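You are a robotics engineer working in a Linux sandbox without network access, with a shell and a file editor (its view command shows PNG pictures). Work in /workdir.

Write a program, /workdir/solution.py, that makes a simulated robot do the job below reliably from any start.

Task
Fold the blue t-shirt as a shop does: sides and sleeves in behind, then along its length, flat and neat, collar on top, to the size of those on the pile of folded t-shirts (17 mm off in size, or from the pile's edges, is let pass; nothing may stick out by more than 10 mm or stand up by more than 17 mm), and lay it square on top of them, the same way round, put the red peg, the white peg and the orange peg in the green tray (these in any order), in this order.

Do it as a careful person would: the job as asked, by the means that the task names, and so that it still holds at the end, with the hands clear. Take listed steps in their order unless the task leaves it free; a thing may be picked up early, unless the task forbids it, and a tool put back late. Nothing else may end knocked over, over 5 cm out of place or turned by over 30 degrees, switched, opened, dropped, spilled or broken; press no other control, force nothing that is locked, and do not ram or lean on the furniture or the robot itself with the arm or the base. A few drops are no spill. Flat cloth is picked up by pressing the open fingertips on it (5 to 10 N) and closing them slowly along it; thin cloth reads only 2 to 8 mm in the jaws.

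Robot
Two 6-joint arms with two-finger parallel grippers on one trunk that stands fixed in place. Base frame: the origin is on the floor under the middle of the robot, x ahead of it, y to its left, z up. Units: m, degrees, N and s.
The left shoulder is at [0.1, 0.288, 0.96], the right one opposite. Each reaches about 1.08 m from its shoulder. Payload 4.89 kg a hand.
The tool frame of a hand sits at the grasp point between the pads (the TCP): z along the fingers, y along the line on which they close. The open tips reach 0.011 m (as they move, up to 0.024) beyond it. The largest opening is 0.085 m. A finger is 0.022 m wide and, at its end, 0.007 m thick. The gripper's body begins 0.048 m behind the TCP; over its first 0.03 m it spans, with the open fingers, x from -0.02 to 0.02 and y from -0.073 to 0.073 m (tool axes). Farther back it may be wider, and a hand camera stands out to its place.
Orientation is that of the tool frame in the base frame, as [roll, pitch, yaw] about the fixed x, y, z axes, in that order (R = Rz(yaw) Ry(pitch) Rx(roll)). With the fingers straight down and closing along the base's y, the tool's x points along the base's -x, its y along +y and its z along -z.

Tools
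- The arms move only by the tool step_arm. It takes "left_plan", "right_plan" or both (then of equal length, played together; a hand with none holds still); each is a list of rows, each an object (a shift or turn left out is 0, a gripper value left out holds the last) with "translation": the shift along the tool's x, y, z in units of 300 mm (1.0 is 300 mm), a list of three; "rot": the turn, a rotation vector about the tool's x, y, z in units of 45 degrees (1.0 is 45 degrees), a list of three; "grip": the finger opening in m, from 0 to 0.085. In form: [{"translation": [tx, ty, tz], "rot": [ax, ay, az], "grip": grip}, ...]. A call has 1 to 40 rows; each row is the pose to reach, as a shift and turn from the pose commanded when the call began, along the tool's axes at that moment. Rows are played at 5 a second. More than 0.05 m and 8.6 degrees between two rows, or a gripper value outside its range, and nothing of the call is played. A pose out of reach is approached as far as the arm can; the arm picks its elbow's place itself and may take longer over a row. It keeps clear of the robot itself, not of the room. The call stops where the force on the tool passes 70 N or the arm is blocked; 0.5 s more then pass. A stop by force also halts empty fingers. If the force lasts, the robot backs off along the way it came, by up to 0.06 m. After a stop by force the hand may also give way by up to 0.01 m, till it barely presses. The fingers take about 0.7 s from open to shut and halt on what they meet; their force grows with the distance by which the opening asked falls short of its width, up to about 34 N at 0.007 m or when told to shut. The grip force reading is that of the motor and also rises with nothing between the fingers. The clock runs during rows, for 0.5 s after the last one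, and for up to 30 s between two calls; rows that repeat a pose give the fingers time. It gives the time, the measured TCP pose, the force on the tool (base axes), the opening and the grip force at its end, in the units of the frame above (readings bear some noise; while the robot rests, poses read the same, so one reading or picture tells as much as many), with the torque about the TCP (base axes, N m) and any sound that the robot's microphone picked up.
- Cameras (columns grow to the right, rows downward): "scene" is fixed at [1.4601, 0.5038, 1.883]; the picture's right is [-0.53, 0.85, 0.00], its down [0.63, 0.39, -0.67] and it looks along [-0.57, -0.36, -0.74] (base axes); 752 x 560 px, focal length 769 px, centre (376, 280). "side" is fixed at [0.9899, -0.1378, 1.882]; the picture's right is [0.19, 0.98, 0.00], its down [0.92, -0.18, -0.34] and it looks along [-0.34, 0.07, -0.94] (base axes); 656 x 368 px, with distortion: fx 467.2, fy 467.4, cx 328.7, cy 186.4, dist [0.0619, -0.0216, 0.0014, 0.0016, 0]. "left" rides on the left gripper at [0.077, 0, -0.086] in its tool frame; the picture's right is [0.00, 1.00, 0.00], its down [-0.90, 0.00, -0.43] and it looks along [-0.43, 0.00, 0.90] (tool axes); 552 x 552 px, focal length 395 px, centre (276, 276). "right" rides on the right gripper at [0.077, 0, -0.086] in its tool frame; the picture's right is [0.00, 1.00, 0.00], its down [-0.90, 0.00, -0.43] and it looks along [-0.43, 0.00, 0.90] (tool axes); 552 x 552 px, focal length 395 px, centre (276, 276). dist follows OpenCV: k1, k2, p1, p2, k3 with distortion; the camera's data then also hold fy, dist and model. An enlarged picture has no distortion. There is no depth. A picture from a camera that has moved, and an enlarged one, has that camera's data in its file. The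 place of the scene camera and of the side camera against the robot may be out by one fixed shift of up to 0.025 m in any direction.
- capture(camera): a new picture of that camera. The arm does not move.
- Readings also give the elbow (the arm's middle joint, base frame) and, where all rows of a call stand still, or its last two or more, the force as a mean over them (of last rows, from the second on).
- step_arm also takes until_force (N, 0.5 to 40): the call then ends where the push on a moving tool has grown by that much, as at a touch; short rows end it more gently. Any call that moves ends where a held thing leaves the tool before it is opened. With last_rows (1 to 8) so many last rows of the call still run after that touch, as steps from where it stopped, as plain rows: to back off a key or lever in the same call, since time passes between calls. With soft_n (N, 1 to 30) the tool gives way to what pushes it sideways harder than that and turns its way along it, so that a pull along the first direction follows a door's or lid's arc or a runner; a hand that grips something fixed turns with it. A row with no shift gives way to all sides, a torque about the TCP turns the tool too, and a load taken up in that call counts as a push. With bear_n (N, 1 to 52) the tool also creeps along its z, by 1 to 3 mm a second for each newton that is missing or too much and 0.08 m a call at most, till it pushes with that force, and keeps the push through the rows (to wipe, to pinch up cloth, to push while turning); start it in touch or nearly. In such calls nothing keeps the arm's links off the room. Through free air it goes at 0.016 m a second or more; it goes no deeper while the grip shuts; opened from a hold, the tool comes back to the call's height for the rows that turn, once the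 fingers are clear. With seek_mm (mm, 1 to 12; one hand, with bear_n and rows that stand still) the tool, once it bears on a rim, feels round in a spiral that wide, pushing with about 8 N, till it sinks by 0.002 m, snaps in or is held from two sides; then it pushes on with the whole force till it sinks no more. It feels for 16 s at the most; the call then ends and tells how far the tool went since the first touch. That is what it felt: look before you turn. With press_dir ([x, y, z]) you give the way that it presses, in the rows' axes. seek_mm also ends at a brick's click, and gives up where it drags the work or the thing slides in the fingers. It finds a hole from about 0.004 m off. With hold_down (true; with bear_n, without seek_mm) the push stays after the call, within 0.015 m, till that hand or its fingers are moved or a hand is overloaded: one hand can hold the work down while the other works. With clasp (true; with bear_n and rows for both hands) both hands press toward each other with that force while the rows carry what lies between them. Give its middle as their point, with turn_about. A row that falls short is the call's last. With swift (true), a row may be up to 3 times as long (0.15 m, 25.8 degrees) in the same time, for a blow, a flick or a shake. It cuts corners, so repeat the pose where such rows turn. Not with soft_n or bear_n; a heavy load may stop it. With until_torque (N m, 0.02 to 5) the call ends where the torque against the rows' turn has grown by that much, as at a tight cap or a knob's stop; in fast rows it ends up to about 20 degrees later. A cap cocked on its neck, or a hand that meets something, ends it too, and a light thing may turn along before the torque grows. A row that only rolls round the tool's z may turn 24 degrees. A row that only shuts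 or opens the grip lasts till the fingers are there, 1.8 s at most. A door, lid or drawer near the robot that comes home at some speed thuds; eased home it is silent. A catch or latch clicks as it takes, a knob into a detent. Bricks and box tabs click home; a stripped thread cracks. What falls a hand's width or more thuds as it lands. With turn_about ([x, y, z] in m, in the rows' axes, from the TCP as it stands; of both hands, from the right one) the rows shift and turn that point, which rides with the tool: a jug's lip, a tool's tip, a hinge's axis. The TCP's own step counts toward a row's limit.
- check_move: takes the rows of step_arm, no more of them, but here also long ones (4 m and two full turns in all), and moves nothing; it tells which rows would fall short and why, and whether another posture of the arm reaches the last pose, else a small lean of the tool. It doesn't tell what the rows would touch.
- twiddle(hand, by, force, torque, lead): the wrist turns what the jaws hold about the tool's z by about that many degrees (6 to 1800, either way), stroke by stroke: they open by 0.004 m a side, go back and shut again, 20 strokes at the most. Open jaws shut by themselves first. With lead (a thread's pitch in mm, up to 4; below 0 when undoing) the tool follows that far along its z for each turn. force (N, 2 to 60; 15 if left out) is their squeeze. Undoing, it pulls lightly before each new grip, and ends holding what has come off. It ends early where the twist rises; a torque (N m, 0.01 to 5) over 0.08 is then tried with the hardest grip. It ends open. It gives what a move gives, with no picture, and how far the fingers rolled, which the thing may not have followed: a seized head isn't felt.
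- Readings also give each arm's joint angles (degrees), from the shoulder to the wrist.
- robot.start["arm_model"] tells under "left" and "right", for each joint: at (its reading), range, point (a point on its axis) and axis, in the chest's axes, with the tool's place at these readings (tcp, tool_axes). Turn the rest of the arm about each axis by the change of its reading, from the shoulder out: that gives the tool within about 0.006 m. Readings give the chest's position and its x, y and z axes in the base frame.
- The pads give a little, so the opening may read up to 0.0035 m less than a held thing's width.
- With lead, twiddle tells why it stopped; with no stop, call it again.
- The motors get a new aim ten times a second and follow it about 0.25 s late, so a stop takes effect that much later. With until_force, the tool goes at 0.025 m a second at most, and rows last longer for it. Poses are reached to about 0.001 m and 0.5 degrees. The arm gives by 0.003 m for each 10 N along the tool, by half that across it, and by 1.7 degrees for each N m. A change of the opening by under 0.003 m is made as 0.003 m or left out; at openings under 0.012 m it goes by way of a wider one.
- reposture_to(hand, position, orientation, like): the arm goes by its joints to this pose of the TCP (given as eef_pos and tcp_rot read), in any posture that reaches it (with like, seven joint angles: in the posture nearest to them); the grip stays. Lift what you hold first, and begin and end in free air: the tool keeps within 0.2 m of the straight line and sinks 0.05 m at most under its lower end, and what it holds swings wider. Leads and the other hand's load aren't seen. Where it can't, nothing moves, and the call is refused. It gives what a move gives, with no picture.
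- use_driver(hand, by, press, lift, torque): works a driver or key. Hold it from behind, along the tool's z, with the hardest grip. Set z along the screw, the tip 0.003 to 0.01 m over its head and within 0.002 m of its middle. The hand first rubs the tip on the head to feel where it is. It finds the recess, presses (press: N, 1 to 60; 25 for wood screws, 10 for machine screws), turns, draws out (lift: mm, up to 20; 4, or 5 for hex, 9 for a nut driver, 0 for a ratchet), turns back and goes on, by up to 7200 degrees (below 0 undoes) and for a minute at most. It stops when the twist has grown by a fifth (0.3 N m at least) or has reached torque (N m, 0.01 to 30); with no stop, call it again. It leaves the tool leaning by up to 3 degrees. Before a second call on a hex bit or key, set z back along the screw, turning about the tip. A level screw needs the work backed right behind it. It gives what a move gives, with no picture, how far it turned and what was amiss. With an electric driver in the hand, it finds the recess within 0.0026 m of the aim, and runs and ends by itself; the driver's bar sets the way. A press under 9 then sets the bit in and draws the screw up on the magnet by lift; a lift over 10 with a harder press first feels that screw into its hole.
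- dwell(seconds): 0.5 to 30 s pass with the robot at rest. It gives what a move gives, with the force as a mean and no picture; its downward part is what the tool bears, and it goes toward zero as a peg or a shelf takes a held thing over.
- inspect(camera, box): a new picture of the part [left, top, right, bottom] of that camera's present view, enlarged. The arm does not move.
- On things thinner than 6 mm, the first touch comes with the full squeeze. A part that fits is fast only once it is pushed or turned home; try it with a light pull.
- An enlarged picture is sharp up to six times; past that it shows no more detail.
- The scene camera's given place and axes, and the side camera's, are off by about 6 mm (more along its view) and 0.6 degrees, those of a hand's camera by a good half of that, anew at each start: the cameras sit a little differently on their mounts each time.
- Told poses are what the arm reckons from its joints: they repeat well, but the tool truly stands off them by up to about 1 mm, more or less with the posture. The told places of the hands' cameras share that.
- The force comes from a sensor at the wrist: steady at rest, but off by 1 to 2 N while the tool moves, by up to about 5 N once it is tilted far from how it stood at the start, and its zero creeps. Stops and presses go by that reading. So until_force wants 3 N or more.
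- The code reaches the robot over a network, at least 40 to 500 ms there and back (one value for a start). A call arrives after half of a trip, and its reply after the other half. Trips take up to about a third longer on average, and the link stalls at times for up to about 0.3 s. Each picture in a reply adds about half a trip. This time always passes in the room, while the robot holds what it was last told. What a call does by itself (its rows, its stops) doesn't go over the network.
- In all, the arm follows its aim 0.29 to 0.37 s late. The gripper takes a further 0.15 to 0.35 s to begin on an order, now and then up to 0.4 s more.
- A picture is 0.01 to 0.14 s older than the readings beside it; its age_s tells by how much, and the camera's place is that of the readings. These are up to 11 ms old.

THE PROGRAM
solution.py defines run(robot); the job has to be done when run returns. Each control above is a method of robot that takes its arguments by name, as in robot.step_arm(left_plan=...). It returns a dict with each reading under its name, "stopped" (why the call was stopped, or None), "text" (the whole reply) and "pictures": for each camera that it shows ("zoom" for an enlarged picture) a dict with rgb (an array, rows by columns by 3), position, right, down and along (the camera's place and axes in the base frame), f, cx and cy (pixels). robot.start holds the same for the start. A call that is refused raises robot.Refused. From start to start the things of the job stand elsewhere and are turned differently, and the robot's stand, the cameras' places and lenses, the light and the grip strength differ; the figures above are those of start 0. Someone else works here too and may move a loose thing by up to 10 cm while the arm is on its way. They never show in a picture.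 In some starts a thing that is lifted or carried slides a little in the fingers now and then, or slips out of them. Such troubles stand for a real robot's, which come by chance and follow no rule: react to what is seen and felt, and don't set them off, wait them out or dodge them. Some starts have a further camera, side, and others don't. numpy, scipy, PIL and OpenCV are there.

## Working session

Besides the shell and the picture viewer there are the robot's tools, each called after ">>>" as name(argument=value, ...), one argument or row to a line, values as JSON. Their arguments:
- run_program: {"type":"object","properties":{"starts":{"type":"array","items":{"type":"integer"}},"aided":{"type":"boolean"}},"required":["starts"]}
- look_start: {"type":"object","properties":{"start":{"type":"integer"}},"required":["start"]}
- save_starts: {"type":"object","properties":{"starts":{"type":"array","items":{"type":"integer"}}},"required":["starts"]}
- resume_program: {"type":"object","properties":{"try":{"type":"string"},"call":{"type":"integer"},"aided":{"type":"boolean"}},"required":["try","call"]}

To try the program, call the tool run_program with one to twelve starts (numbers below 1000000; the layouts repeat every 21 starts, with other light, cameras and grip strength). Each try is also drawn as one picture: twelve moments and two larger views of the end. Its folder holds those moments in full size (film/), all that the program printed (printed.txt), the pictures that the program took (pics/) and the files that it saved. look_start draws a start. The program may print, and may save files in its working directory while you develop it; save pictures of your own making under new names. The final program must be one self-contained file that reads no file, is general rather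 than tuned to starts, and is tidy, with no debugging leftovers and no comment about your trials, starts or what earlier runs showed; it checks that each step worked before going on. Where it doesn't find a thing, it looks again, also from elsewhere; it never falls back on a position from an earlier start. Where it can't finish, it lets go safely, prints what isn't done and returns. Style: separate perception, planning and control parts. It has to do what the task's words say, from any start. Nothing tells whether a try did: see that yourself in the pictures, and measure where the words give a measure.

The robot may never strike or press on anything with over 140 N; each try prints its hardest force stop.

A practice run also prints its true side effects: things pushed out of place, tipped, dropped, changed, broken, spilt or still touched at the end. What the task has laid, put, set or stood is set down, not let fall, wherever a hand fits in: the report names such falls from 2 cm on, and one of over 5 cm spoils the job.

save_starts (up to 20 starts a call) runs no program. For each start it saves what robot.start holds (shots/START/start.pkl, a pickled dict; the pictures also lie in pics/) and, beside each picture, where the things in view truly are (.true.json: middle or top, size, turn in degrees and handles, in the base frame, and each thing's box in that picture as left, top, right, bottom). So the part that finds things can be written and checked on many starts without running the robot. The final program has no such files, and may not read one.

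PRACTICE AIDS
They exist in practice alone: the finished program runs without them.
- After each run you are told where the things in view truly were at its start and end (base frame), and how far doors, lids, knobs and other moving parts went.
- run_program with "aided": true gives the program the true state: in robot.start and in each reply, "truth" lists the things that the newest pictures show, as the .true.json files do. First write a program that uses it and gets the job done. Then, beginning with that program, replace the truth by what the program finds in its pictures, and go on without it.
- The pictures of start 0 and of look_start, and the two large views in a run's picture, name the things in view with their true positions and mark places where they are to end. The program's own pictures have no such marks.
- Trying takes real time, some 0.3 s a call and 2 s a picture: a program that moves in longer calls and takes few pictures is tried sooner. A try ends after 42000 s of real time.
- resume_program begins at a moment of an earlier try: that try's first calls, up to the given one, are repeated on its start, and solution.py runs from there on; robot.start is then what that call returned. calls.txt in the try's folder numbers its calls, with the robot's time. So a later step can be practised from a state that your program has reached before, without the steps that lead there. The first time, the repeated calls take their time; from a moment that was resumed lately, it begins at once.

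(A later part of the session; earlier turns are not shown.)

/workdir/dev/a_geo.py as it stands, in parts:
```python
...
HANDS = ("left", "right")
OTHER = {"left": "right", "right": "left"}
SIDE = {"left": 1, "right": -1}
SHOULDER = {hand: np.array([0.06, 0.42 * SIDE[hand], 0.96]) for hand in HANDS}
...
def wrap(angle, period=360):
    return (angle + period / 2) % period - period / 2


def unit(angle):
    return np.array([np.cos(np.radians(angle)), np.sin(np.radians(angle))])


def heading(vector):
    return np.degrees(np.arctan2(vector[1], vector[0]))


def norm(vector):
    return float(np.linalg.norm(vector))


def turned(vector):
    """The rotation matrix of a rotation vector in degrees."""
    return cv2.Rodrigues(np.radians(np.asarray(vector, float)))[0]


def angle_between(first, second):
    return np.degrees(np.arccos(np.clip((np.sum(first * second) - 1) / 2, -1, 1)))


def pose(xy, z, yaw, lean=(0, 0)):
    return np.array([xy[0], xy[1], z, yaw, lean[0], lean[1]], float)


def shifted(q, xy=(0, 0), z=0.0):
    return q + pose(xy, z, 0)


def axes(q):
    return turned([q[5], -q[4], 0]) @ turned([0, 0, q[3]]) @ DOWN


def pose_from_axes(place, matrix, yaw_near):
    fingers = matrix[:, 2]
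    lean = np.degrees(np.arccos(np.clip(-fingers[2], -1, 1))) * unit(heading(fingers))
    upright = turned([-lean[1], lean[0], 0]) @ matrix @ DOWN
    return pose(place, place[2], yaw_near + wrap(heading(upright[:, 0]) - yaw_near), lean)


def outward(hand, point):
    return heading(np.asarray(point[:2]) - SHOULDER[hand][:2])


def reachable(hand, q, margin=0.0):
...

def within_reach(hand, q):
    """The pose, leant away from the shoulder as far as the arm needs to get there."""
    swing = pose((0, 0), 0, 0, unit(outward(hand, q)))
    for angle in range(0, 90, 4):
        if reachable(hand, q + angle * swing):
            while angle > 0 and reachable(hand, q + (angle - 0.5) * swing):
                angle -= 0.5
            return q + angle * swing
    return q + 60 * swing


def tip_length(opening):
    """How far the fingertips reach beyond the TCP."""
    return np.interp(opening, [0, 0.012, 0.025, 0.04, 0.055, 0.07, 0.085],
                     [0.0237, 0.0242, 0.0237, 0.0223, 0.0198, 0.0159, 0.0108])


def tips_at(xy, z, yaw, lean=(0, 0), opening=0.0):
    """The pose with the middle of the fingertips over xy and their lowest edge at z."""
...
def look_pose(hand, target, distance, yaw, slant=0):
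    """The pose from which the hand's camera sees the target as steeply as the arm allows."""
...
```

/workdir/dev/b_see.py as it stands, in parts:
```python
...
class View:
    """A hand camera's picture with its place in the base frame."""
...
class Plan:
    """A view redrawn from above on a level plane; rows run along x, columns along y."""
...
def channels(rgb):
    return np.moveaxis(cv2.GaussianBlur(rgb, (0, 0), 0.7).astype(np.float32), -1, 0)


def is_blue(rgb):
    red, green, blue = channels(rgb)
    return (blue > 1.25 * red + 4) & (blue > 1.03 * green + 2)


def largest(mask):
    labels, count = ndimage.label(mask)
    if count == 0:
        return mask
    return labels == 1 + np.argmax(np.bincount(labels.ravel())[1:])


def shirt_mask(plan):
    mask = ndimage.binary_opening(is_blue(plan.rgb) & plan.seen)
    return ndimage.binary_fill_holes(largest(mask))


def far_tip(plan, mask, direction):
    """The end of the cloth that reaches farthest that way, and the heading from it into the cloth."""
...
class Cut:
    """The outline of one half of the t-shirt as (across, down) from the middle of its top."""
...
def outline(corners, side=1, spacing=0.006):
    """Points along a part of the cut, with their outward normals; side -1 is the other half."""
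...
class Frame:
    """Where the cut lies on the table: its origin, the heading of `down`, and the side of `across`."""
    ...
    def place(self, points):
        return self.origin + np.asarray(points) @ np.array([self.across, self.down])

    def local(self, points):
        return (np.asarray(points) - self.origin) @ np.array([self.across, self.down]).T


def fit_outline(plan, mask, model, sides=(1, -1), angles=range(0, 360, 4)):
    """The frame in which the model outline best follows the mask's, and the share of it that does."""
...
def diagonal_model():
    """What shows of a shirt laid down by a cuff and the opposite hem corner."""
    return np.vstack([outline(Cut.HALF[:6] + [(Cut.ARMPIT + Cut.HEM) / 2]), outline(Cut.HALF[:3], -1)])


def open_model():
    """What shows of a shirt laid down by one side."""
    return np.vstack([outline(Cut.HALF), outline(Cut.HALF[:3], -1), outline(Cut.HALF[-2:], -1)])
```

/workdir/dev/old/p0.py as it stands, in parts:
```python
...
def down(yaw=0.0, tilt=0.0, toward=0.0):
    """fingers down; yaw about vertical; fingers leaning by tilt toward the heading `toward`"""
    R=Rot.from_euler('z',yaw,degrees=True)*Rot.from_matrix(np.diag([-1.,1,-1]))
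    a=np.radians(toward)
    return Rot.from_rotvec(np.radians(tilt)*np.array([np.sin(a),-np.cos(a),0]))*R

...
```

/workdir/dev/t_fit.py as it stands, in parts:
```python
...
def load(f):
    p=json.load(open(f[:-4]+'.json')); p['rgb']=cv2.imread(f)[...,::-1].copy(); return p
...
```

```bash
cd /workdir/dev && cat > c_arm.py <<'EOF'


# ---------------------------------------------------------------------------
# Control
# ---------------------------------------------------------------------------

OPEN = 0.085
CREEP, SLOW, STEADY, QUICK = (0.006, 2), (0.02, 5), (0.045, 8), (0.09, 20)


class Trouble(Exception):
    """A step did not work."""


class Arms:
    """Both arms, moved through waypoints."""

    def __init__(self, robot):
        self.robot, self.reply = robot, robot.start
        self.q = {hand: self.measured(hand, outward(hand, robot.start[hand + "_eef_pos"])) for hand in HANDS}

    def measured(self, hand, yaw_near):
        matrix = Rotation.from_euler("xyz", self.reply[hand + "_tcp_rot"], degrees=True).as_matrix()
        return pose_from_axes(self.reply[hand + "_eef_pos"], matrix, yaw_near)

    def opening(self, hand):
        return self.reply[hand + "_gripper_width"]

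    def force(self, hand):
        return np.array(self.reply[hand + "_wrist_force"])

    def look(self, hand):
        return View(self.robot.capture(camera=hand)["pictures"][hand])

    def play(self, poses, grip=None, **options):
        """Plays one pose a row for each hand; tells whether the rows ran to their end."""
        count = len(next(iter(poses.values())))
        for first in range(0, count, 40):
            plans = {}
            for hand, track in poses.items():
                start, matrix = self.q[hand][:3], axes(self.q[hand])
                plans[hand + "_plan"] = [
                    {"translation": (matrix.T @ (q[:3] - start) / 0.3).tolist(),
                     "rot": (Rotation.from_matrix(matrix.T @ axes(q)).as_rotvec(degrees=True) / 45).tolist(),
                     **({"grip": float(grip[hand])} if grip and hand in grip else {})}
                    for q in track[first:first + 40]]
            self.reply = self.robot.step_arm(**plans, **options)
            complete = not self.reply["stopped"]
            for hand, track in poses.items():
                goal = track[first:first + 40][-1]
                now = self.measured(hand, (goal[3] + self.q[hand][3]) / 2)
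                complete &= norm(now[:3] - goal[:3]) < 0.02 and angle_between(axes(now), axes(goal)) < 6
            for hand, track in poses.items():
                goal = track[first:first + 40][-1]
                self.q[hand] = goal.copy() if complete else self.measured(hand, (goal[3] + self.q[hand][3]) / 2)
            if not complete:
                return False
        return True

    def move(self, ways, pace=QUICK, grip=None, gentle=False, rest=0, **options):
        """Moves each named hand through its waypoints, all in step."""
        tracks, cost = {}, 1e-4
        for hand, way in ways.items():
            corners = np.vstack([self.q[hand], way])
            where = np.linspace(0, len(corners) - 1, 10 * len(corners) - 9)
            dense = np.stack([np.interp(where, np.arange(len(corners)), column) for column in corners.T], 1)
            track = np.array([dense[0]] + [within_reach(hand, q) for q in dense[1:]])
            matrices = [axes(q) for q in track]
            turns = [angle_between(*pair) for pair in zip(matrices[:-1], matrices[1:])]
            steps = np.linalg.norm(np.diff(track[:, :3], axis=0), axis=1)
            tracks[hand], cost = track, np.maximum(cost, np.maximum(steps / pace[0], np.array(turns) / pace[1]))
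        progress = np.r_[0, np.cumsum(cost)]
        count = int(np.ceil(progress[-1] * (1.7 if gentle else 1)))
        share = np.arange(1, count + 1) / count
        if gentle:
            share -= 0.7 * np.sin(2 * np.pi * share) / (2 * np.pi)
        share = np.r_[share, np.ones(rest)] * progress[-1]
        poses = {hand: np.stack([np.interp(share, progress, column) for column in track.T], 1)
                 for hand, track in tracks.items()}
        if pace[0] > STEADY[0]:
            options["swift"] = True
        return self.play(poses, grip, **options)

    def grip(self, openings):
        self.play({hand: [self.q[hand]] for hand in openings}, openings)
EOF
cat > z_dev.py <<'EOF'


import time, json
np.set_printoptions(precision=3,suppress=True,linewidth=200)
_log=None
def log(*a):
    global _log
    if _log is None: _log=open('log.txt','w')
    print(*a,file=_log,flush=True)
class Spy:
    """logs calls and saves pictures (development only)"""
    def __init__(s,r):
        s.r=r; s.start=r.start; s.n=0; s.t0=time.time(); s.clock=r.start['clock']; s.Refused=r.Refused; s.tag='v'
        s.truth={t['name']:t for t in r.start.get('truth',[])}
    def step_arm(s,**kw):
        t=time.time(); r=s.r.step_arm(**kw); s.n+=1
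        txt=''
        for h in HANDS:
            if h+'_plan' in kw:
                n=len(kw[h+'_plan']); M=Rotation.from_euler("xyz",r[h+"_tcp_rot"],degrees=True).as_matrix(); q=pose_from_axes(r[h+'_eef_pos'],M,0)
                txt+=f" | {h[0]} {q[:3]} {np.round(q[3:]).astype(int)} F{np.round(r[h+'_wrist_force'],1)} w{r[h+'_gripper_width']}"
        log(f"#{s.n} t{r['clock']:.0f}+{r['clock']-s.clock:.1f} {n}r R{time.time()-s.t0:.0f}{txt} {(r['stopped'] or '')[:130]} {r.get('sound') or ''}")
        s.clock=r['clock']; return r
    def capture(s,camera):
        r=s.r.capture(camera=camera); s.n+=1
        s.truth.update({t['name']:t for t in r.get('truth',[])})
        t=s.truth.get('blue t-shirt'); p=r['pictures'][camera]
        if t: log(f'#{s.n} PIC',camera,s.tag,'own',t['own_corners'],'neck',t['neck'],'top',t['top_z'])
        else: log(f'#{s.n} PIC',camera,s.tag)
        name=f'v{s.n:03d}_{s.tag}'
        cv2.imwrite(name+'.png',p['rgb'][...,::-1])
        json.dump({k:np.asarray(v).tolist() for k,v in p.items() if k!='rgb'}|{'truth':t,'all':r.get('truth')},open(name+'.json','w'))
        return r
    def __getattr__(s,k): return getattr(s.r,k)
def snap(a,tag,cam='scene'):
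    a.robot.tag=tag; a.robot.capture(cam)
EOF
cat > e7.py <<'EOF'

TABLE=0.74
INWARD={'left':90,'right':-90}
def is_red(rgb):
    r,g,b=channels(rgb); return (r>1.7*g+5)&(r>1.5*b+5)&(g<1.5*b+10)
def pile_model():
    h=[Cut.NECK,Cut.COLLAR,np.array([0.0945,0.022]),np.array([0.0945,0.229]),np.array([0,0.229])]
    return np.vstack([outline(h),outline(h,-1)])
def pinch_pose(hand,xy,close,yaw_near,z=TABLE,opening=0.04):
    for off in sorted(range(-45,46,5),key=abs):
        yaw=yaw_near+wrap(close+off-90-yaw_near,180)
        sign=np.sign(unit(yaw)@unit(outward(hand,xy)))
        for tilt in range(0,(26 if sign>0 else 36)+1,2):
            q=tips_at(xy,z,yaw,sign*tilt*unit(yaw),opening)
            if reachable(hand,q,0.006) and reachable(hand,shifted(q,z=0.04),0.002):
                if off: log('  pinch off',hand,off)
                return q
    raise Trouble(f'out of reach {hand} {xy}')
def pinch(a,qs,press=0.001,opening=0.04):
    a.move({h:[np.r_[q[:2],max(q[2]+0.1,(q[2]+a.q[h][2])/2),q[3:]],shifted(q,z=0.035)] for h,q in qs.items()},grip={h:opening for h in qs})
    a.play({h:[shifted(q,z=z) for z in (0.012,0.004,-press)] for h,q in qs.items()})
    a.grip({h:0 for h in qs})
def rest_pose(h,yc): return pose([0.5,yc+SIDE[h]*0.36],1.02,INWARD[h]*0.5)
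def farthest_y(h,x,reach=1.0): return SHOULDER[h][1]-SIDE[h]*np.sqrt(reach**2-(x-0.06)**2)
def trail(a,h,L,edge,yc,via=()):
    g=OTHER[h]; s=SIDE[h]; x=edge+0.12
    y=s*max(s*yc-0.12,s*farthest_y(h,x)); y=s*min(s*y,s*farthest_y(g,x,0.92))
    yaw=outward(h,[x,y+s*0.15]); top=pose([x,y],TABLE+L+0.05,yaw)
    a.move({h:list(via)+[top]},gentle=True,rest=2)
    a.move({h:[pose([x,y],TABLE+L,yaw),pose([x,y+s*0.28],TABLE+L-0.26,yaw,35*unit(yaw))]},gentle=True)
    a.move({g:look_pose(g,[x,y,TABLE],0.36,INWARD[g])},grip={g:OPEN})
    a.robot.tag='tip'; plan=Plan(a.look(g),[x,y],TABLE+0.006,0.25)
    tip,inward=far_tip(plan,shirt_mask(plan),np.array([0,-s])); log('tip',tip,inward)
    pinch(a,{g:pinch_pose(g,tip+0.016*unit(inward),inward+90,INWARD[g])})
def pair(x,yc,z,half,lean=(0,0),skew=0.0):
    return {h:pose([x+SIDE[h]*skew,yc+SIDE[h]*half],z,INWARD[h],lean) for h in HANDS}
def through(*ps): return {h:[p[h] for p in ps] for h in HANDS}
def span(a): return norm(a.q['left'][:3]-a.q['right'][:3])
def stretch(a,most):
    a.move({h:shifted(a.q[h],[0,SIDE[h]*most/2]) for h in HANDS},(0.005,2),until_force=3); log('span',span(a)); return span(a)
def far_x(yc,half,reach=1.04): return min(0.06+np.sqrt(reach**2-(yc+SIDE[h]*half-SHOULDER[h][1])**2) for h in HANDS)
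def lay_near(a,yc,half,drop,end):
    far=min(end+drop+0.02,far_x(yc,half)); log('far',far,end+drop+0.02)
    a.move(through(pair(far,yc,TABLE+drop+0.04,half,(30,0))),gentle=True,rest=2)
    a.move(through(pair(far,yc,TABLE+drop,half,(30,0)),pair(end+0.05,yc,TABLE+0.06,half,(30,0)),pair(end,yc,TABLE+0.035,half,(35,0))),(0.06,15),gentle=True)
def let_go(a,hands=HANDS,back=0.03):
    a.grip({h:0.025 for h in hands})
    a.move({h:shifted(a.q[h],-back*axes(a.q[h])[:2,2]/0.6,back) for h in hands},STEADY)
def survey(a,xy,yc,tag,z=TABLE+0.005):
    h='left' if xy[1]>0 else 'right'; g=OTHER[h]
    a.move({h:[shifted(a.q[h],z=0.15),look_pose(h,[xy[0],xy[1]+SIDE[h]*0.04,TABLE],0.52,INWARD[h])],g:[shifted(a.q[g],z=0.15),rest_pose(g,yc)]},grip={h:OPEN,g:OPEN})
    a.robot.tag=tag; plan=Plan(a.look(h),xy,z); return plan,shirt_mask(plan)
def ends(points):
    return dict(zip(HANDS,sorted(points,key=lambda p:-p[1])))
def fold_points(plan,mask,fr,u):
    top=np.interp(abs(u),[Cut.COLLAR[0],Cut.SHOULDER[0]],[0,Cut.SHOULDER[1]])
    return ends([fr.place([u,top+0.018]),fr.place([u,Cut.HEM[1]-0.016])])
def flatten(a,edge,ty):
    c=np.array(a.robot.truth['blue t-shirt']['centre']); yc=ty+0.41
    h='left'; head=outward(h,c)
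    a.move({h:pose(c[:2]-0.03*unit(head),0.9,head,22*unit(head)),'right':rest_pose('right',yc-0.1)},grip={h:0.04})
    a.move({h:pose(c[:2]-0.01*unit(head),0.815,head,22*unit(head))},STEADY); a.grip({h:0})
    trail(a,'left',0.40,edge,yc,[pose(c[:2]-0.04*unit(head),1.1,head,30*unit(head)),pose(c[:2]-[0.1,0.05],1.25,head)])
    a.move({'right':shifted(a.q['right'],z=0.22)}); a.grip({'left':OPEN})
    a.move({'left':rest_pose('left',yc+0.1),'right':shifted(a.q['right'],z=0.15)})
    trail(a,'right',0.50,edge,yc)
    a.move({'left':[shifted(a.q['left'],[0,-0.05],0.2),pair(edge+0.2,yc,1.14,0.2,(30,0))['left']],'right':[a.q['right'],pair(edge+0.2,yc,1.14,0.2,(30,0))['right']]},gentle=True)
    W=stretch(a,0.16); snap(a,'d2hang')
    lay_near(a,yc,W/2-0.003,0.31,edge+0.06); let_go(a)
    plan,mask=survey(a,[edge+0.18,yc],yc,'d2')
    fr,score=fit_outline(plan,mask,diagonal_model()); log('d2 fit',fr.origin,fr.angle,fr.side,score)
    if score<0.75: raise Trouble('no d2')
    hem,inward=far_tip(plan,mask,np.array([0,np.sign(fr.down[1])]))
    sh=fr.place(Cut.SHOULDER+[-0.004,0.014]); hem=hem+0.014*unit(inward)
    hs='left' if sh[1]>hem[1] else 'right'; hh=OTHER[hs]
    pinch(a,{hs:pinch_pose(hs,sh,fr.angle+90,INWARD[hs]),hh:pinch_pose(hh,hem,inward+90,INWARD[hh])})
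    yc=ty+0.425
    a.move({h:[shifted(a.q[h],[0,-SIDE[h]*0.01],0.15),pair(edge+0.2,yc,1.2,0.165,(30,0))[h]] for h in HANDS},gentle=True)
    W=stretch(a,0.1); snap(a,'sidehang')
    lay_near(a,yc,W/2-0.002,0.39,edge+0.03); let_go(a)
def far_fold(a,edge,ty):
    yc=ty+0.425
    plan,mask=survey(a,[edge+0.2,yc],yc,'side')
    fr,score=fit_outline(plan,mask,open_model()); log('open fit',fr.origin,fr.angle,fr.side,score)
    if score<0.5: raise Trouble('not open')
    u=0.0945*np.sign(fr.across[0]); pts=fold_points(plan,mask,fr,u); half=norm(pts['left']-pts['right'])/2
    pinch(a,{h:pinch_pose(h,pts[h],fr.angle+90,INWARD[h]) for h in HANDS})
    a.move({h:[shifted(a.q[h],[-0.12,0],0.2),pair(edge+0.0,yc,TABLE+0.41,half-0.005)[h]] for h in HANDS},gentle=True)
    W=stretch(a,0.05); half=W/2-0.002; snap(a,'farhang')
    end=edge+0.31
    a.move(through(pair(edge-0.04,yc,TABLE+0.35,half),pair(end-0.08,yc,TABLE+0.08,half),pair(end-0.02,yc,TABLE+0.038,half),pair(end,yc,TABLE+0.034,half)),(0.06,15),gentle=True)
    a.grip({h:0.03 for h in HANDS})
    a.move({h:[shifted(a.q[h],[0.03,0],0.002),shifted(a.q[h],[0.04,0],0.04)] for h in HANDS},SLOW)
def near_fold(a,edge,ty):
    yc=ty+0.425
    plan,mask=survey(a,[edge+0.15,yc],yc,'far')
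    model=np.vstack([outline(Cut.HALF),outline(Cut.HALF[:2]+[np.array([0.09,0.02])],-1),outline([np.array([0.09,Cut.HEM[1]]),Cut.HEM_MIDDLE],-1)])
    fr,score=fit_outline(plan,mask,model); log('far fit',fr.origin,fr.angle,fr.side,score)
    L=fr.local(plan.xy[mask]); us=[-np.percentile(L[abs(L[:,1]-v)<0.02,0],0.5) for v in (0.06,0.2,0.38)]; log('far fold at',us)
    if score<0.5: raise Trouble('not open')
    pts=fold_points(plan,mask,fr,0.0945); inw=-fr.across
    pinch(a,{h:pinch_pose(h,pts[h],fr.angle+90,INWARD[h]) for h in HANDS})
    def at(d,z,lean): return {h:pose(pts[h]+d*inw,TABLE+z,a.q[h][3],lean*inw) for h in HANDS}
    a.move(through(at(0.02,0.05,0),at(0.165,0.165,10),at(0.175,0.185,10)),STEADY,gentle=True,rest=2); snap(a,'nearhang')
    a.move(through(at(0.15,0.16,15),at(0.03,0.05,35),at(0.0,0.028,40),at(-0.005,0.026,40)),STEADY,gentle=True)
    let_go(a)
def find_pile(a,edge,ty):
    c=np.array([edge+0.35,ty+0.11])
    a.move({'right':[shifted(a.q['right'],z=0.1),look_pose('right',[*c,0.782],0.36,0)]},grip={'right':OPEN})
    a.robot.tag='pile'; plan=Plan(a.look('right'),c,0.782,0.22)
    fr,score=fit_outline(plan,ndimage.binary_fill_holes(largest(is_red(plan.rgb))),pile_model(),(1,),range(140,221,3))
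    log('pile',fr.place([0,0.1145]),fr.angle,score,[v for k,v in a.robot.truth.items() if 'folded' in k]); return fr
def transfer(a,edge,ty,pile):
    yc=ty+0.425; h='right'
    plan,mask=survey(a,[edge+0.2,yc],yc,'strip',TABLE+0.012)
    hh=[Cut.NECK,Cut.COLLAR,np.array([0.0945,0.022]),np.array([0.0945,Cut.HEM[1]]),Cut.HEM_MIDDLE]
    fr,score=fit_outline(plan,mask,np.vstack([outline(hh),outline(hh,-1)]),(1,)); log('strip fit',fr.origin,fr.angle,score)
    p=fr.place([0,0.229]); turn=wrap(pile.angle-fr.angle)
    yaw_end=wrap(pile.angle-180)+(-90 if turn<0 else 90); yaw=yaw_end-turn
    a.move({'left':rest_pose('left',yc+0.1)})
    q=pinch_pose(h,p,fr.angle,yaw); pinch(a,{h:q}); yaw_end=q[3]+turn
    out=-pile.down; top=0.782
    a.move({h:pose(p,TABLE+0.31,q[3])},STEADY,gentle=True); snap(a,'packhang')
    def at(v,z,lean): return pose(pile.place([0,v]),top+z,yaw_end,lean*out)
    a.move({h:[at(0.15,0.27,30),at(0.0,0.26,60)]},gentle=True,rest=3); snap(a,'packhang2')
    a.move({h:[at(0.0,0.225,60),at(0.19,0.05,40),at(0.222,0.024,40)]},STEADY,gentle=True)
    let_go(a,[h]); find_pile(a,edge,ty)
def run(robot):
    a=Arms(Spy(robot)); tx,ty=a.robot.truth['peg dish']['top'][:2]; edge=tx-0.1
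    try:
        pile=find_pile(a,edge,ty)
        flatten(a,edge,ty); far_fold(a,edge,ty); near_fold(a,edge,ty); transfer(a,edge,ty,pile)
    except Trouble as e: print('trouble',e)
EOF
cat > fake.py <<'EOF'
"""dry run: checks row limits and reach without the simulator"""
import sys,pickle,os,json
os.chdir('/workdir/tmp')
src=open('/workdir/solution.py').read(); G={}; exec(src,G); globals().update({k:v for k,v in G.items() if not k.startswith('__')})
class Fake:
    class Refused(Exception): pass
    def __init__(s,n):
        s.start=pickle.load(open(f'/workdir/shots/{n}/start.pkl','rb')); s.state=dict(s.start); s.n=0
        T=[]
        for c in ('scene','left','right'):
            d=json.load(open(f'/workdir/shots/{n}/pics/000_{c}.true.json')); T+=d if isinstance(d,list) else d.get('things',d)
        s.start['truth']=T
    def step_arm(s,**kw):
        s.n+=1; k=3 if kw.get('swift') else 1; st=s.state=dict(s.state); st['stopped']=None
        for h in HANDS:
            if h+'_plan' not in kw: continue
            p0=np.array(st[h+'_eef_pos']); R0=Rotation.from_euler('xyz',st[h+'_tcp_rot'],degrees=True).as_matrix(); p,R=p0,R0
            rows=kw[h+'_plan']
            if 'until_force' in kw: rows=rows[:max(1,len(rows)//2)]; st['stopped']='force'
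            for i,r in enumerate(rows):
                p1=p0+R0@np.array(r['translation'])*0.3; R1=R0@turned(np.array(r['rot'])*45)
                if norm(p1-p)>0.05*k or angle_between(R,R1)>8.6*k: print('  LIMIT',s.n,h,i,norm(p1-p),angle_between(R,R1))
                if not reachable(h,pose_from_axes(p1,R1,0),-0.004): print('  REACH',s.n,h,i,pose_from_axes(p1,R1,0))
                p,R=p1,R1
                if 'grip' in r: st[h+'_gripper_width']=max(r['grip'],0.003)
            st[h+'_eef_pos']=p.tolist(); st[h+'_tcp_rot']=Rotation.from_matrix(R).as_euler('xyz',degrees=True).tolist()
        st['clock']+=0.2*len(rows)+0.9
        return st
    def capture(s,camera): return {'pictures':s.start['pictures']}
EOF
cat > fake7.py <<'EOF'
exec(open('/workdir/dev/fake.py').read())
for n in map(int,sys.argv[1:]):
    print('start',n); f=Fake(n); tx,ty=[t for t in f.start['truth'] if t['name']=='peg dish'][0]['top'][:2]; edge=tx-0.1
    fits=iter([Frame([tx+0.365,ty+0.11],180,1),Frame([edge+0.25,ty+0.41+0.15],222,1),Frame([edge+0.17,ty+0.425+0.23],270,1),Frame([edge+0.21,ty+0.425+0.215],270,-1),Frame([edge+0.21,ty+0.425+0.215],270,1),Frame([tx+0.365,ty+0.11],180,1)])
    G['fit_outline']=lambda *a:(next(fits),1)
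    G['shirt_mask']=lambda plan:plan.xy[...,0]>0
    k=[0]
    def ft(plan,mask,d):
        k[0]+=1
        return (plan.corner+0.25,heading(-d)) if k[0]<3 else (np.array([edge+0.05,ty+0.16]),70)
    G['far_tip']=ft
    run(f); print(f.n,f.state['clock'])
EOF
cat a_geo.py b_see.py c_arm.py z_dev.py e7.py > ../solution.py; python3 fake7.py 13 4 11 7 2>&1 | head -60
```

```text
start 13
trouble out of reach left [ 0.872 -0.365]
26 51.0
start 4
63 129.09999999999994
start 11
  REACH 59 right 11 [  1.089  -0.13    1.042 -90.     93.605   9.754]
  REACH 59 right 12 [  1.091  -0.13    1.042 -90.    103.026  12.262]
  REACH 59 right 13 [  1.093  -0.13    1.042 -90.    109.714  14.042]
  REACH 59 right 14 [  1.094  -0.13    1.042 -90.    114.31   15.266]
  REACH 59 right 15 [  1.095  -0.13    1.042 -90.    117.775  16.188]
  REACH 59 right 16 [  1.095  -0.13    1.042 -90.    117.775  16.188]
  REACH 59 right 17 [  1.095  -0.13    1.042 -90.    117.775  16.188]
  REACH 59 right 18 [  1.095  -0.13    1.042 -90.    117.775  16.188]
  REACH 60 right 0 [  1.095  -0.13    1.042 -90.    119.129  16.568]
  REACH 60 right 1 [  1.095  -0.13    1.042 -90.    120.54   16.963]
  REACH 60 right 2 [  1.095  -0.13    1.042 -90.    122.061  17.389]
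  REACH 60 right 3 [  1.095  -0.13    1.042 -90.    123.745  17.861]
  REACH 60 right 4 [  1.095  -0.13    1.041 -90.    125.643  18.393]
  REACH 60 right 5 [  1.095  -0.13    1.041 -90.    127.801  18.997]
  REACH 60 right 6 [  1.095  -0.13    1.041 -90.    130.26   19.686]
  REACH 60 right 7 [  1.095  -0.13    1.041 -90.    133.056  20.47 ]
  REACH 60 right 8 [  1.095  -0.13    1.041 -90.    136.219  21.356]
  REACH 60 right 9 [  1.095  -0.13    1.041 -90.    139.774  22.352]
  REACH 60 right 10 [  1.095  -0.13    1.04  -90.    143.736  23.462]
  REACH 60 right 11 [  1.095  -0.13    1.04  -90.    148.115  24.689]
  REACH 60 right 12 [  1.095  -0.13    1.04  -90.    152.912  26.033]
  REACH 60 right 13 [  1.095  -0.13    1.039 -90.    158.123  27.493]
  REACH 60 right 14 [  1.095  -0.13    1.039 -90.    163.734  29.065]
  REACH 60 right 15 [  1.095  -0.13    1.039 -90.    169.725  30.744]
  REACH 60 right 16 [  1.095  -0.13    1.035 -90.    163.478  28.994]
  REACH 60 right 17 [  1.095  -0.13    1.031 -90.    156.815  27.127]
  REACH 60 right 18 [  1.095  -0.13    1.026 -90.    149.871  25.181]
  REACH 60 right 19 [  1.095  -0.13    1.022 -90.    142.689  23.169]
  REACH 60 right 20 [  1.095  -0.13    1.018 -90.    135.319  21.104]
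  REACH 60 right 21 [  1.095  -0.13    1.017 -90.    127.808  18.999]
  REACH 60 right 22 [  1.095  -0.13    1.017 -90.    120.213  16.871]
  REACH 60 right 23 [  1.095  -0.13    1.016 -90.    112.591  14.736]
  REACH 60 right 24 [  1.095  -0.13    1.016 -90.    104.996  12.608]
  REACH 60 right 25 [  1.095  -0.13    1.015 -90.     97.485  10.503]
  REACH 60 right 26 [  1.095  -0.13    1.015 -90.     90.112   8.437]
  REACH 60 right 27 [  1.095  -0.13    1.015 -90.     82.927   6.424]
64 137.59999999999994
start 7
trouble out of reach left [ 0.922 -0.215]
26 52.20000000000001
```

```bash
cd /workdir/dev && python3 - <<'EOF'
s=open('a_geo.py').read()
i=s.index('def within_reach'); j=s.index('def tip_length')
s=s[:i]+'''def within_reach(hand, q):
    """The pose, leant outward as far as the arm needs to get there, or else drawn in."""
    away = unit(outward(hand, q))
    needed = 70 * away - q[4:]

    def eased(share):
        return q + pose(-0.2 * max(share - 1, 0) * away, 0, 0, min(share, 1) * needed)

    if reachable(hand, q):
        return q
    low, high = 0.0, next((share for share in np.arange(0.1, 2, 0.1) if reachable(hand, eased(share))), 0.0)
    for _ in range(5):
        middle = (low + high) / 2
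        low, high = (low, middle) if reachable(hand, eased(middle)) else (middle, high)
    return eased(high)


'''+s[j:]
open('a_geo.py','w').write(s)
s=open('e7.py').read()
i=s.index('def trail('); j=s.index('def pair(')
s=s[:i]+'''def lay_line(a,h,L,start,end,via=()):
    start,end=np.array(start),np.array(end); d=(end-start)/norm(end-start); yaw=outward(h,(start+end)/2); D=norm(end-start)
    a.move({h:list(via)+[pose(start,TABLE+L+0.05,yaw)]},gentle=True,rest=2)
    lean=15*unit(yaw)
    a.move({h:[pose(start,TABLE+L,yaw),pose(start+0.18*d,TABLE+L-0.17,yaw,lean),pose(end-0.05*d,TABLE+0.07,yaw,lean),pose(end,TABLE+0.045,yaw,lean)]},gentle=True)
    let_go(a,[h])
'''+s[j:]
i=s.index('def lay_near('); j=s.index('def let_go')
s=s[:i]+'''def max_x(h,y,reach=1.04): return 0.06+np.sqrt(reach**2-(y-SHOULDER[h][1])**2)
def line(x,yc,z,half,lean):
    xs={h:min(x,max_x(h,yc+SIDE[h]*half)) for h in HANDS}; dy=np.sqrt(half**2-((xs['left']-xs['right'])/2)**2)
    return {h:pose([xs[h],yc+SIDE[h]*dy],z,INWARD[h],lean) for h in HANDS}
def lay_near(a,yc,half,drop,end):
    a.move(through(line(end+drop+0.01,yc,TABLE+drop+0.04,half,(30,0))),gentle=True,rest=2)
    a.move(through(*[line(end+z,yc,TABLE+z,half,(30,0)) for z in np.linspace(drop+0.01,0.06,6)],line(end,yc,TABLE+0.035,half,(35,0))),(0.06,15),gentle=True)
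'''+s[j:]
i=s.index('def flatten('); j=s.index('def far_fold')
s=s[:i]+'''def side_lay(a,edge,ty,qs):
    pinch(a,qs); yc=ty+0.425
    a.move({h:[shifted(a.q[h],[0,-SIDE[h]*0.01],0.15),pair(edge+0.2,yc,1.2,0.165,(30,0))[h]] for h in HANDS},gentle=True)
    W=stretch(a,0.1); snap(a,'sidehang')
    lay_near(a,yc,W/2-0.002,0.39,edge+0.03); let_go(a)
def flatten(a,edge,ty):
    c=np.array(a.robot.truth['blue t-shirt']['centre']); yc=ty+0.40; x=edge+0.13
    h='left'; head=outward(h,c)
    a.move({h:pose(c[:2]-0.03*unit(head),0.9,head,22*unit(head)),'right':rest_pose('right',yc-0.1)},grip={h:0.04})
    a.move({h:pose(c[:2]-0.01*unit(head),0.815,head,22*unit(head))},STEADY); a.grip({h:0})
    lay_line(a,h,0.40,[x,max(ty+0.22,farthest_y(h,x,1.02))],[x,ty+0.6],[pose(c[:2]-0.04*unit(head),1.1,head,30*unit(head)),pose(c[:2]-[0.1,0.05],1.25,head)])
    plan,mask=survey(a,[x,yc],yc,'line1'); tip,inward=far_tip(plan,mask,np.array([0,-1])); log('tip',tip,inward)
    h='left' if yc>0 else 'right'; s=SIDE[h]
    pinch(a,{h:pinch_pose(h,tip+0.016*unit(inward),inward+90,INWARD[h])})
    lay_line(a,h,0.50,[x,yc+s*0.21],[x,yc-s*0.23],[shifted(a.q[h],[0,0.1],0.25)])
    plan,mask=survey(a,[x,yc],yc,'line2'); qs={}
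    for h in HANDS:
        tip,inward=far_tip(plan,mask,np.array([0,SIDE[h]])); log('tip',tip,inward)
        qs[h]=pinch_pose(h,tip+0.016*unit(inward),inward+90,INWARD[h])
    pinch(a,qs)
    a.move({h:[shifted(a.q[h],[0,-SIDE[h]*0.02],0.15),pair(edge+0.2,yc,1.14,0.2,(30,0))[h]] for h in HANDS},gentle=True)
    W=stretch(a,0.16); snap(a,'d2hang')
    lay_near(a,yc,W/2-0.003,0.31,edge+0.06); let_go(a)
    plan,mask=survey(a,[edge+0.18,yc],yc,'d2')
    fr,score=fit_outline(plan,mask,diagonal_model()); log('d2 fit',fr.origin,fr.angle,fr.side,score)
    if score<0.75: raise Trouble('no d2')
    hem,inward=far_tip(plan,mask,np.array([0,np.sign(fr.down[1])]))
    sh=fr.place(Cut.SHOULDER+[-0.004,0.014]); hem=hem+0.014*unit(inward)
    hs='left' if sh[1]>hem[1] else 'right'; hh=OTHER[hs]
    side_lay(a,edge,ty,{hs:pinch_pose(hs,sh,fr.angle+90,INWARD[hs]),hh:pinch_pose(hh,hem,inward+90,INWARD[hh])})
def face_up(plan,mask):
    return (ndimage.binary_opening(ndimage.binary_erosion(mask,iterations=5)&~is_blue(plan.rgb)&(plan.rgb.max(-1)>np.median(plan.rgb.max(-1)[mask])*0.7))).sum()*plan.step**2
'''+s[j:]
s=s.replace('''    plan,mask=survey(a,[edge+0.2,yc],yc,'side')
    fr,score=fit_outline(plan,mask,open_model()); log('open fit',fr.origin,fr.angle,fr.side,score)
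    if score<0.5: raise Trouble('not open')
''','''    for k in range(2):
        plan,mask=survey(a,[edge+0.2,yc],yc,'side')
        fr,score=fit_outline(plan,mask,open_model()); area=face_up(plan,mask); log('open fit',fr.origin,fr.angle,fr.side,score,'print',area)
        if score<0.5: raise Trouble('not open')
        if area>0.0005 or k: break
        s=np.sign(fr.across[0]); pts=ends([fr.place((Cut.SHOULDER+[-0.004,0.014])*[s,1]),fr.place((Cut.HEM-[0.018,0.014])*[s,1])])
        side_lay(a,edge,ty,{h:pinch_pose(h,pts[h],fr.angle+90,INWARD[h]) for h in HANDS})
''')
open('e7.py','w').write(s)
s=open('fake7.py').read()
s='''exec(open('/workdir/dev/fake.py').read())
for n in map(int,sys.argv[1:]):
    print('start',n); f=Fake(n); tx,ty=[t for t in f.start['truth'] if t['name']=='peg dish'][0]['top'][:2]; edge=tx-0.1
    s=1 if ty+0.4>0 else -1
    op=lambda x,side:Frame([edge+x,ty+0.425+s*0.22],-90*s,side*s)
    fits=iter([Frame([tx+0.365,ty+0.11],180,1),Frame([edge+0.25,ty+0.40+s*0.15],180+42*s,s),op(0.17,1),op(0.17,1),op(0.21,-1),op(0.21,s),Frame([tx+0.365,ty+0.11],180,1)])
    G['fit_outline']=lambda *a:(next(fits),1)
    G['shirt_mask']=lambda plan:plan.xy[...,0]>0
    G['face_up']=lambda *a:0
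    k=[0]
    def ft(plan,mask,d):
        k[0]+=1
        return (np.array([edge+0.12,ty+0.4+d[1]*0.23]),heading(-d)) if k[0]<4 else (np.array([edge+0.05,ty+0.4-s*0.25]),70*s)
    G['far_tip']=ft
    run(f); print(f.n,f.state['clock']); G['_log'].flush()
'''
open('fake7.py','w').write(s)
EOF
cat a_geo.py b_see.py c_arm.py z_dev.py e7.py > ../solution.py; python3 fake7.py 13 4 11 7 1 2>&1 | head -40; grep "off" ../tmp/log.txt
```

```text
start 13
74 149.39999999999992
start 4
74 152.19999999999993
start 11
74 152.79999999999993
start 7
74 150.99999999999994
start 1
74 149.59999999999994
  pinch off left 15
  pinch off right -5
  pinch off left 5
  pinch off left 5
```

>>> run_program(
  starts=[1,4,5,6,7,10,11,13],
  aided=true,
)

```text
start 1: the program ran to its end; ended at 61 s after 32 calls; force stops 0; side effects: none; picture: runs/010_start1/film.png
truly, at the start (base frame, m): blue t-shirt middle [0.91, 0.085, 0.775], its own corners (two of the hem, then the upper outer ends) [[0.962, 0.08, 0.747], [0.897, 0.066, 0.747], [0.834, 0.04, 0.747], [0.961, 0.141, 0.747]], the middle of its top edge [0.853, 0.083, 0.768], 20% lying open; red peg middle [0.669, 0.201, 0.748], turned 158.0 degrees; peg dish top [0.68, -0.74, 0.744], turned -90.0 degrees; white peg middle [0.656, 0.079, 0.748], turned -20.0 degrees; orange peg middle [0.666, 0.008, 0.748], turned -10.0 degrees
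truly, at the end (base frame, m): blue t-shirt middle [0.677, -0.373, 0.755], its own corners (two of the hem, then the upper outer ends) [[0.71, -0.226, 0.742], [0.707, -0.219, 0.76], [0.788, -0.453, 0.744], [0.702, -0.517, 0.741]], the middle of its top edge [0.686, -0.539, 0.749], 28% lying open; red peg middle [0.669, 0.201, 0.748], turned 158.0 degrees; peg dish top [0.68, -0.74, 0.744], turned -90.0 degrees; white peg middle [0.656, 0.079, 0.748], turned -20.0 degrees; orange peg middle [0.666, 0.008, 0.748], turned -10.0 degrees
trouble no d2

start 4: the program ran to its end; ended at 71 s after 32 calls; force stops 0; side effects: none; picture: runs/010_start4/film.png
truly, at the start (base frame, m): blue t-shirt middle [0.905, 0.592, 0.775], its own corners (two of the hem, then the upper outer ends) [[0.952, 0.569, 0.747], [0.887, 0.578, 0.747], [0.819, 0.576, 0.747], [0.973, 0.625, 0.747]], the middle of its top edge [0.851, 0.609, 0.768], 21% lying open; red peg middle [0.693, 0.719, 0.748], turned 66.0 degrees; peg dish top [0.68, -0.19, 0.744], turned -90.0 degrees; white peg middle [0.665, 0.61, 0.748], turned 17.0 degrees; orange peg middle [0.707, 0.486, 0.748], turned -101.0 degrees; green tray middle [0.68, -0.19, 0.757], turned -90.0 degrees
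truly, at the end (base frame, m): blue t-shirt middle [0.68, 0.237, 0.751], its own corners (two of the hem, then the upper outer ends) [[0.656, 0.024, 0.755], [0.827, 0.105, 0.746], [0.645, 0.421, 0.753], [0.757, 0.299, 0.744]], the middle of its top edge [0.669, 0.417, 0.761], 42% lying open; red peg middle [0.693, 0.719, 0.748], turned 66.0 degrees; peg dish top [0.68, -0.19, 0.744], turned -90.0 degrees; white peg middle [0.665, 0.61, 0.748], turned 17.0 degrees; orange peg middle [0.707, 0.486, 0.748], turned -101.0 degrees; green tray middle [0.68, -0.19, 0.757], turned -90.0 degrees
trouble no d2

start 5: the program ran to its end; ended at 66 s after 32 calls; force stops 1, the hardest at 74 N; side effects: none; picture: runs/010_start5/film.png
truly, at the start (base frame, m): blue t-shirt middle [0.872, 0.067, 0.775], its own corners (two of the hem, then the upper outer ends) [[0.92, 0.046, 0.747], [0.854, 0.052, 0.747], [0.786, 0.047, 0.747], [0.938, 0.104, 0.747]], the middle of its top edge [0.817, 0.082, 0.768], 20% lying open; red peg middle [0.692, 0.247, 0.748], turned 32.0 degrees; peg dish top [0.68, -0.69, 0.744], turned -90.0 degrees; white peg middle [0.658, 0.099, 0.748], turned -5.0 degrees; orange peg middle [0.691, 0.001, 0.748], turned -102.0 degrees; wicker basket middle [0.873, 0.061, 0.775], turned -1.0 degrees
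truly, at the end (base frame, m): blue t-shirt middle [0.71, -0.332, 0.751], its own corners (two of the hem, then the upper outer ends) [[0.696, -0.081, 0.744], [0.84, -0.231, 0.742], [0.69, -0.533, 0.753], [0.814, -0.32, 0.742]], the middle of its top edge [0.665, -0.521, 0.775], 42% lying open; red peg middle [0.692, 0.247, 0.748], turned 32.0 degrees; peg dish top [0.68, -0.69, 0.744], turned -90.0 degrees; white peg middle [0.647, 0.098, 0.748], turned -4.0 degrees; orange peg middle [0.686, -0.002, 0.748], turned -98.0 degrees; wicker basket middle [0.856, 0.102, 0.775], turned 10.0 degrees
trouble no d2

start 6: the program ran to its end; ended at 74 s after 32 calls; force stops 0; side effects: none; picture: runs/010_start6/film.png
truly, at the start (base frame, m): blue t-shirt middle [0.907, 0.119, 0.775], its own corners (two of the hem, then the upper outer ends) [[0.958, 0.11, 0.747], [0.893, 0.1, 0.747], [0.829, 0.079, 0.747], [0.962, 0.17, 0.747]], the middle of its top edge [0.85, 0.12, 0.768], 20% lying open; red peg middle [0.654, 0.245, 0.748], turned 92.0 degrees; peg dish top [0.68, -0.69, 0.744], turned -90.0 degrees; white peg middle [0.65, 0.168, 0.748], turned -3.0 degrees; orange peg middle [0.64, 0.069, 0.748], turned 117.0 degrees; wicker basket middle [0.91, 0.114, 0.775], turned 13.0 degrees
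truly, at the end (base frame, m): blue t-shirt middle [0.717, -0.302, 0.75], its own corners (two of the hem, then the upper outer ends) [[0.639, -0.217, 0.779], [0.589, -0.248, 0.77], [0.904, -0.172, 0.747], [0.645, -0.535, 0.744]], the middle of its top edge [0.838, -0.416, 0.742], 56% lying open; red peg middle [0.654, 0.245, 0.748], turned 92.0 degrees; peg dish top [0.68, -0.69, 0.744], turned -90.0 degrees; white peg middle [0.65, 0.168, 0.748], turned -3.0 degrees; orange peg middle [0.64, 0.069, 0.748], turned 117.0 degrees
trouble no d2

start 7: the program ran to its end; ended at 70 s after 32 calls; force stops 0; side effects: none; picture: runs/010_start7/film.png
truly, at the start (base frame, m): blue t-shirt middle [0.951, 0.151, 0.775], its own corners (two of the hem, then the upper outer ends) [[1.002, 0.141, 0.747], [0.937, 0.133, 0.747], [0.872, 0.114, 0.747], [1.008, 0.201, 0.747]], the middle of its top edge [0.894, 0.154, 0.768], 20% lying open; red peg middle [0.707, 0.324, 0.748], turned 123.0 degrees; peg dish top [0.73, -0.64, 0.744], turned -90.0 degrees; white peg middle [0.704, 0.193, 0.748], turned 11.0 degrees; orange peg middle [0.701, 0.1, 0.748], turned -42.0 degrees
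truly, at the end (base frame, m): blue t-shirt middle [0.732, -0.262, 0.75], its own corners (two of the hem, then the upper outer ends) [[0.759, -0.077, 0.742], [0.757, -0.088, 0.766], [0.641, -0.437, 0.746], [0.733, -0.426, 0.762]], the middle of its top edge [0.855, -0.399, 0.742], 39% lying open; red peg middle [0.707, 0.324, 0.748], turned 123.0 degrees; peg dish top [0.73, -0.64, 0.744], turned -90.0 degrees; white peg middle [0.704, 0.193, 0.748], turned 11.0 degrees; orange peg middle [0.701, 0.1, 0.748], turned -42.0 degrees
trouble no d2

start 10: the program ran to its end; ended at 65 s after 32 calls; force stops 0; side effects: none; picture: runs/010_start10/film.png
truly, at the start (base frame, m): blue t-shirt middle [0.903, 0.449, 0.775], its own corners (two of the hem, then the upper outer ends) [[0.952, 0.431, 0.747], [0.886, 0.434, 0.747], [0.818, 0.426, 0.747], [0.967, 0.489, 0.747]], the middle of its top edge [0.848, 0.462, 0.768], 20% lying open; red peg middle [0.681, 0.488, 0.748], turned 77.0 degrees; peg dish top [0.68, -0.39, 0.744], turned -90.0 degrees; white peg middle [0.679, 0.384, 0.748], turned -22.0 degrees; orange peg middle [0.715, 0.27, 0.748], turned -90.0 degrees
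truly, at the end (base frame, m): blue t-shirt middle [0.683, 0.046, 0.754], its own corners (two of the hem, then the upper outer ends) [[0.643, -0.171, 0.747], [0.705, -0.138, 0.747], [0.719, 0.216, 0.762], [0.776, 0.104, 0.741]], the middle of its top edge [0.653, 0.228, 0.754], 40% lying open; red peg middle [0.681, 0.488, 0.748], turned 77.0 degrees; peg dish top [0.68, -0.39, 0.744], turned -90.0 degrees; white peg middle [0.679, 0.384, 0.748], turned -22.0 degrees; orange peg middle [0.715, 0.27, 0.748], turned -90.0 degrees; green tray middle [0.68, -0.39, 0.757], turned -90.0 degrees
trouble no d2

start 11: the program ran to its end; ended at 65 s after 32 calls; force stops 0; side effects: none; picture: runs/010_start11/film.png
truly, at the start (base frame, m): blue t-shirt middle [0.95, 0.536, 0.775], its own corners (two of the hem, then the upper outer ends) [[0.995, 0.51, 0.747], [0.93, 0.524, 0.747], [0.862, 0.527, 0.747], [1.02, 0.564, 0.747]], the middle of its top edge [0.897, 0.558, 0.768], 20% lying open; red peg middle [0.715, 0.6, 0.748], turned -18.0 degrees; peg dish top [0.73, -0.24, 0.744], turned -90.0 degrees; white peg middle [0.696, 0.542, 0.748], turned 0.0 degrees; orange peg middle [0.717, 0.467, 0.748], turned -79.0 degrees
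truly, at the end (base frame, m): blue t-shirt middle [0.711, 0.205, 0.754], its own corners (two of the hem, then the upper outer ends) [[0.741, 0.007, 0.742], [0.696, 0.026, 0.741], [0.692, 0.374, 0.742], [0.766, 0.326, 0.741]], the middle of its top edge [0.763, 0.348, 0.742], 30% lying open; red peg middle [0.715, 0.6, 0.748], turned -18.0 degrees; peg dish top [0.73, -0.24, 0.744], turned -90.0 degrees; white peg middle [0.696, 0.542, 0.748], turned 0.0 degrees; orange peg middle [0.717, 0.467, 0.748], turned -79.0 degrees; green tray middle [0.73, -0.24, 0.757], turned -90.0 degrees
trouble no d2

start 13: the program ran to its end; ended at 198 s after 90 calls; force stops 0; side effects: none; picture: runs/010_start13/film.png
truly, at the start (base frame, m): blue t-shirt middle [0.901, 0.025, 0.775], its own corners (two of the hem, then the upper outer ends) [[0.947, 0.001, 0.747], [0.882, 0.011, 0.747], [0.814, 0.011, 0.747], [0.969, 0.057, 0.747]], the middle of its top edge [0.847, 0.044, 0.768], 20% lying open; red peg middle [0.694, 0.081, 0.748], turned 74.0 degrees; peg dish top [0.68, -0.79, 0.744], turned -90.0 degrees; white peg middle [0.667, -0.006, 0.748], turned -12.0 degrees; orange peg middle [0.679, -0.102, 0.748], turned 159.0 degrees; wicker basket middle [0.902, 0.019, 0.775], turned -4.0 degrees; green tray middle [0.68, -0.79, 0.757], turned -90.0 degrees
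truly, at the end (base frame, m): blue t-shirt middle [0.924, -0.765, 0.798], its own corners (two of the hem, then the upper outer ends) [[0.954, -0.678, 0.789], [0.964, -0.805, 0.789], [1.023, -0.81, 0.741], [1.003, -0.762, 0.782]], the middle of its top edge [1.012, -0.762, 0.774], 27% lying open; red peg middle [0.694, 0.081, 0.748], turned 74.0 degrees; peg dish top [0.68, -0.79, 0.744], turned -90.0 degrees; white peg middle [0.667, -0.006, 0.748], turned -12.0 degrees; orange peg middle [0.678, -0.089, 0.748], turned 179.0 degrees; folded red t-shirt middle [0.894, -0.763, 0.771], turned -83.0 degrees; folded white t-shirt middle [0.894, -0.755, 0.75], turned -85.0 degrees; green tray middle [0.68, -0.79, 0.757], turned -90.0 degrees
```

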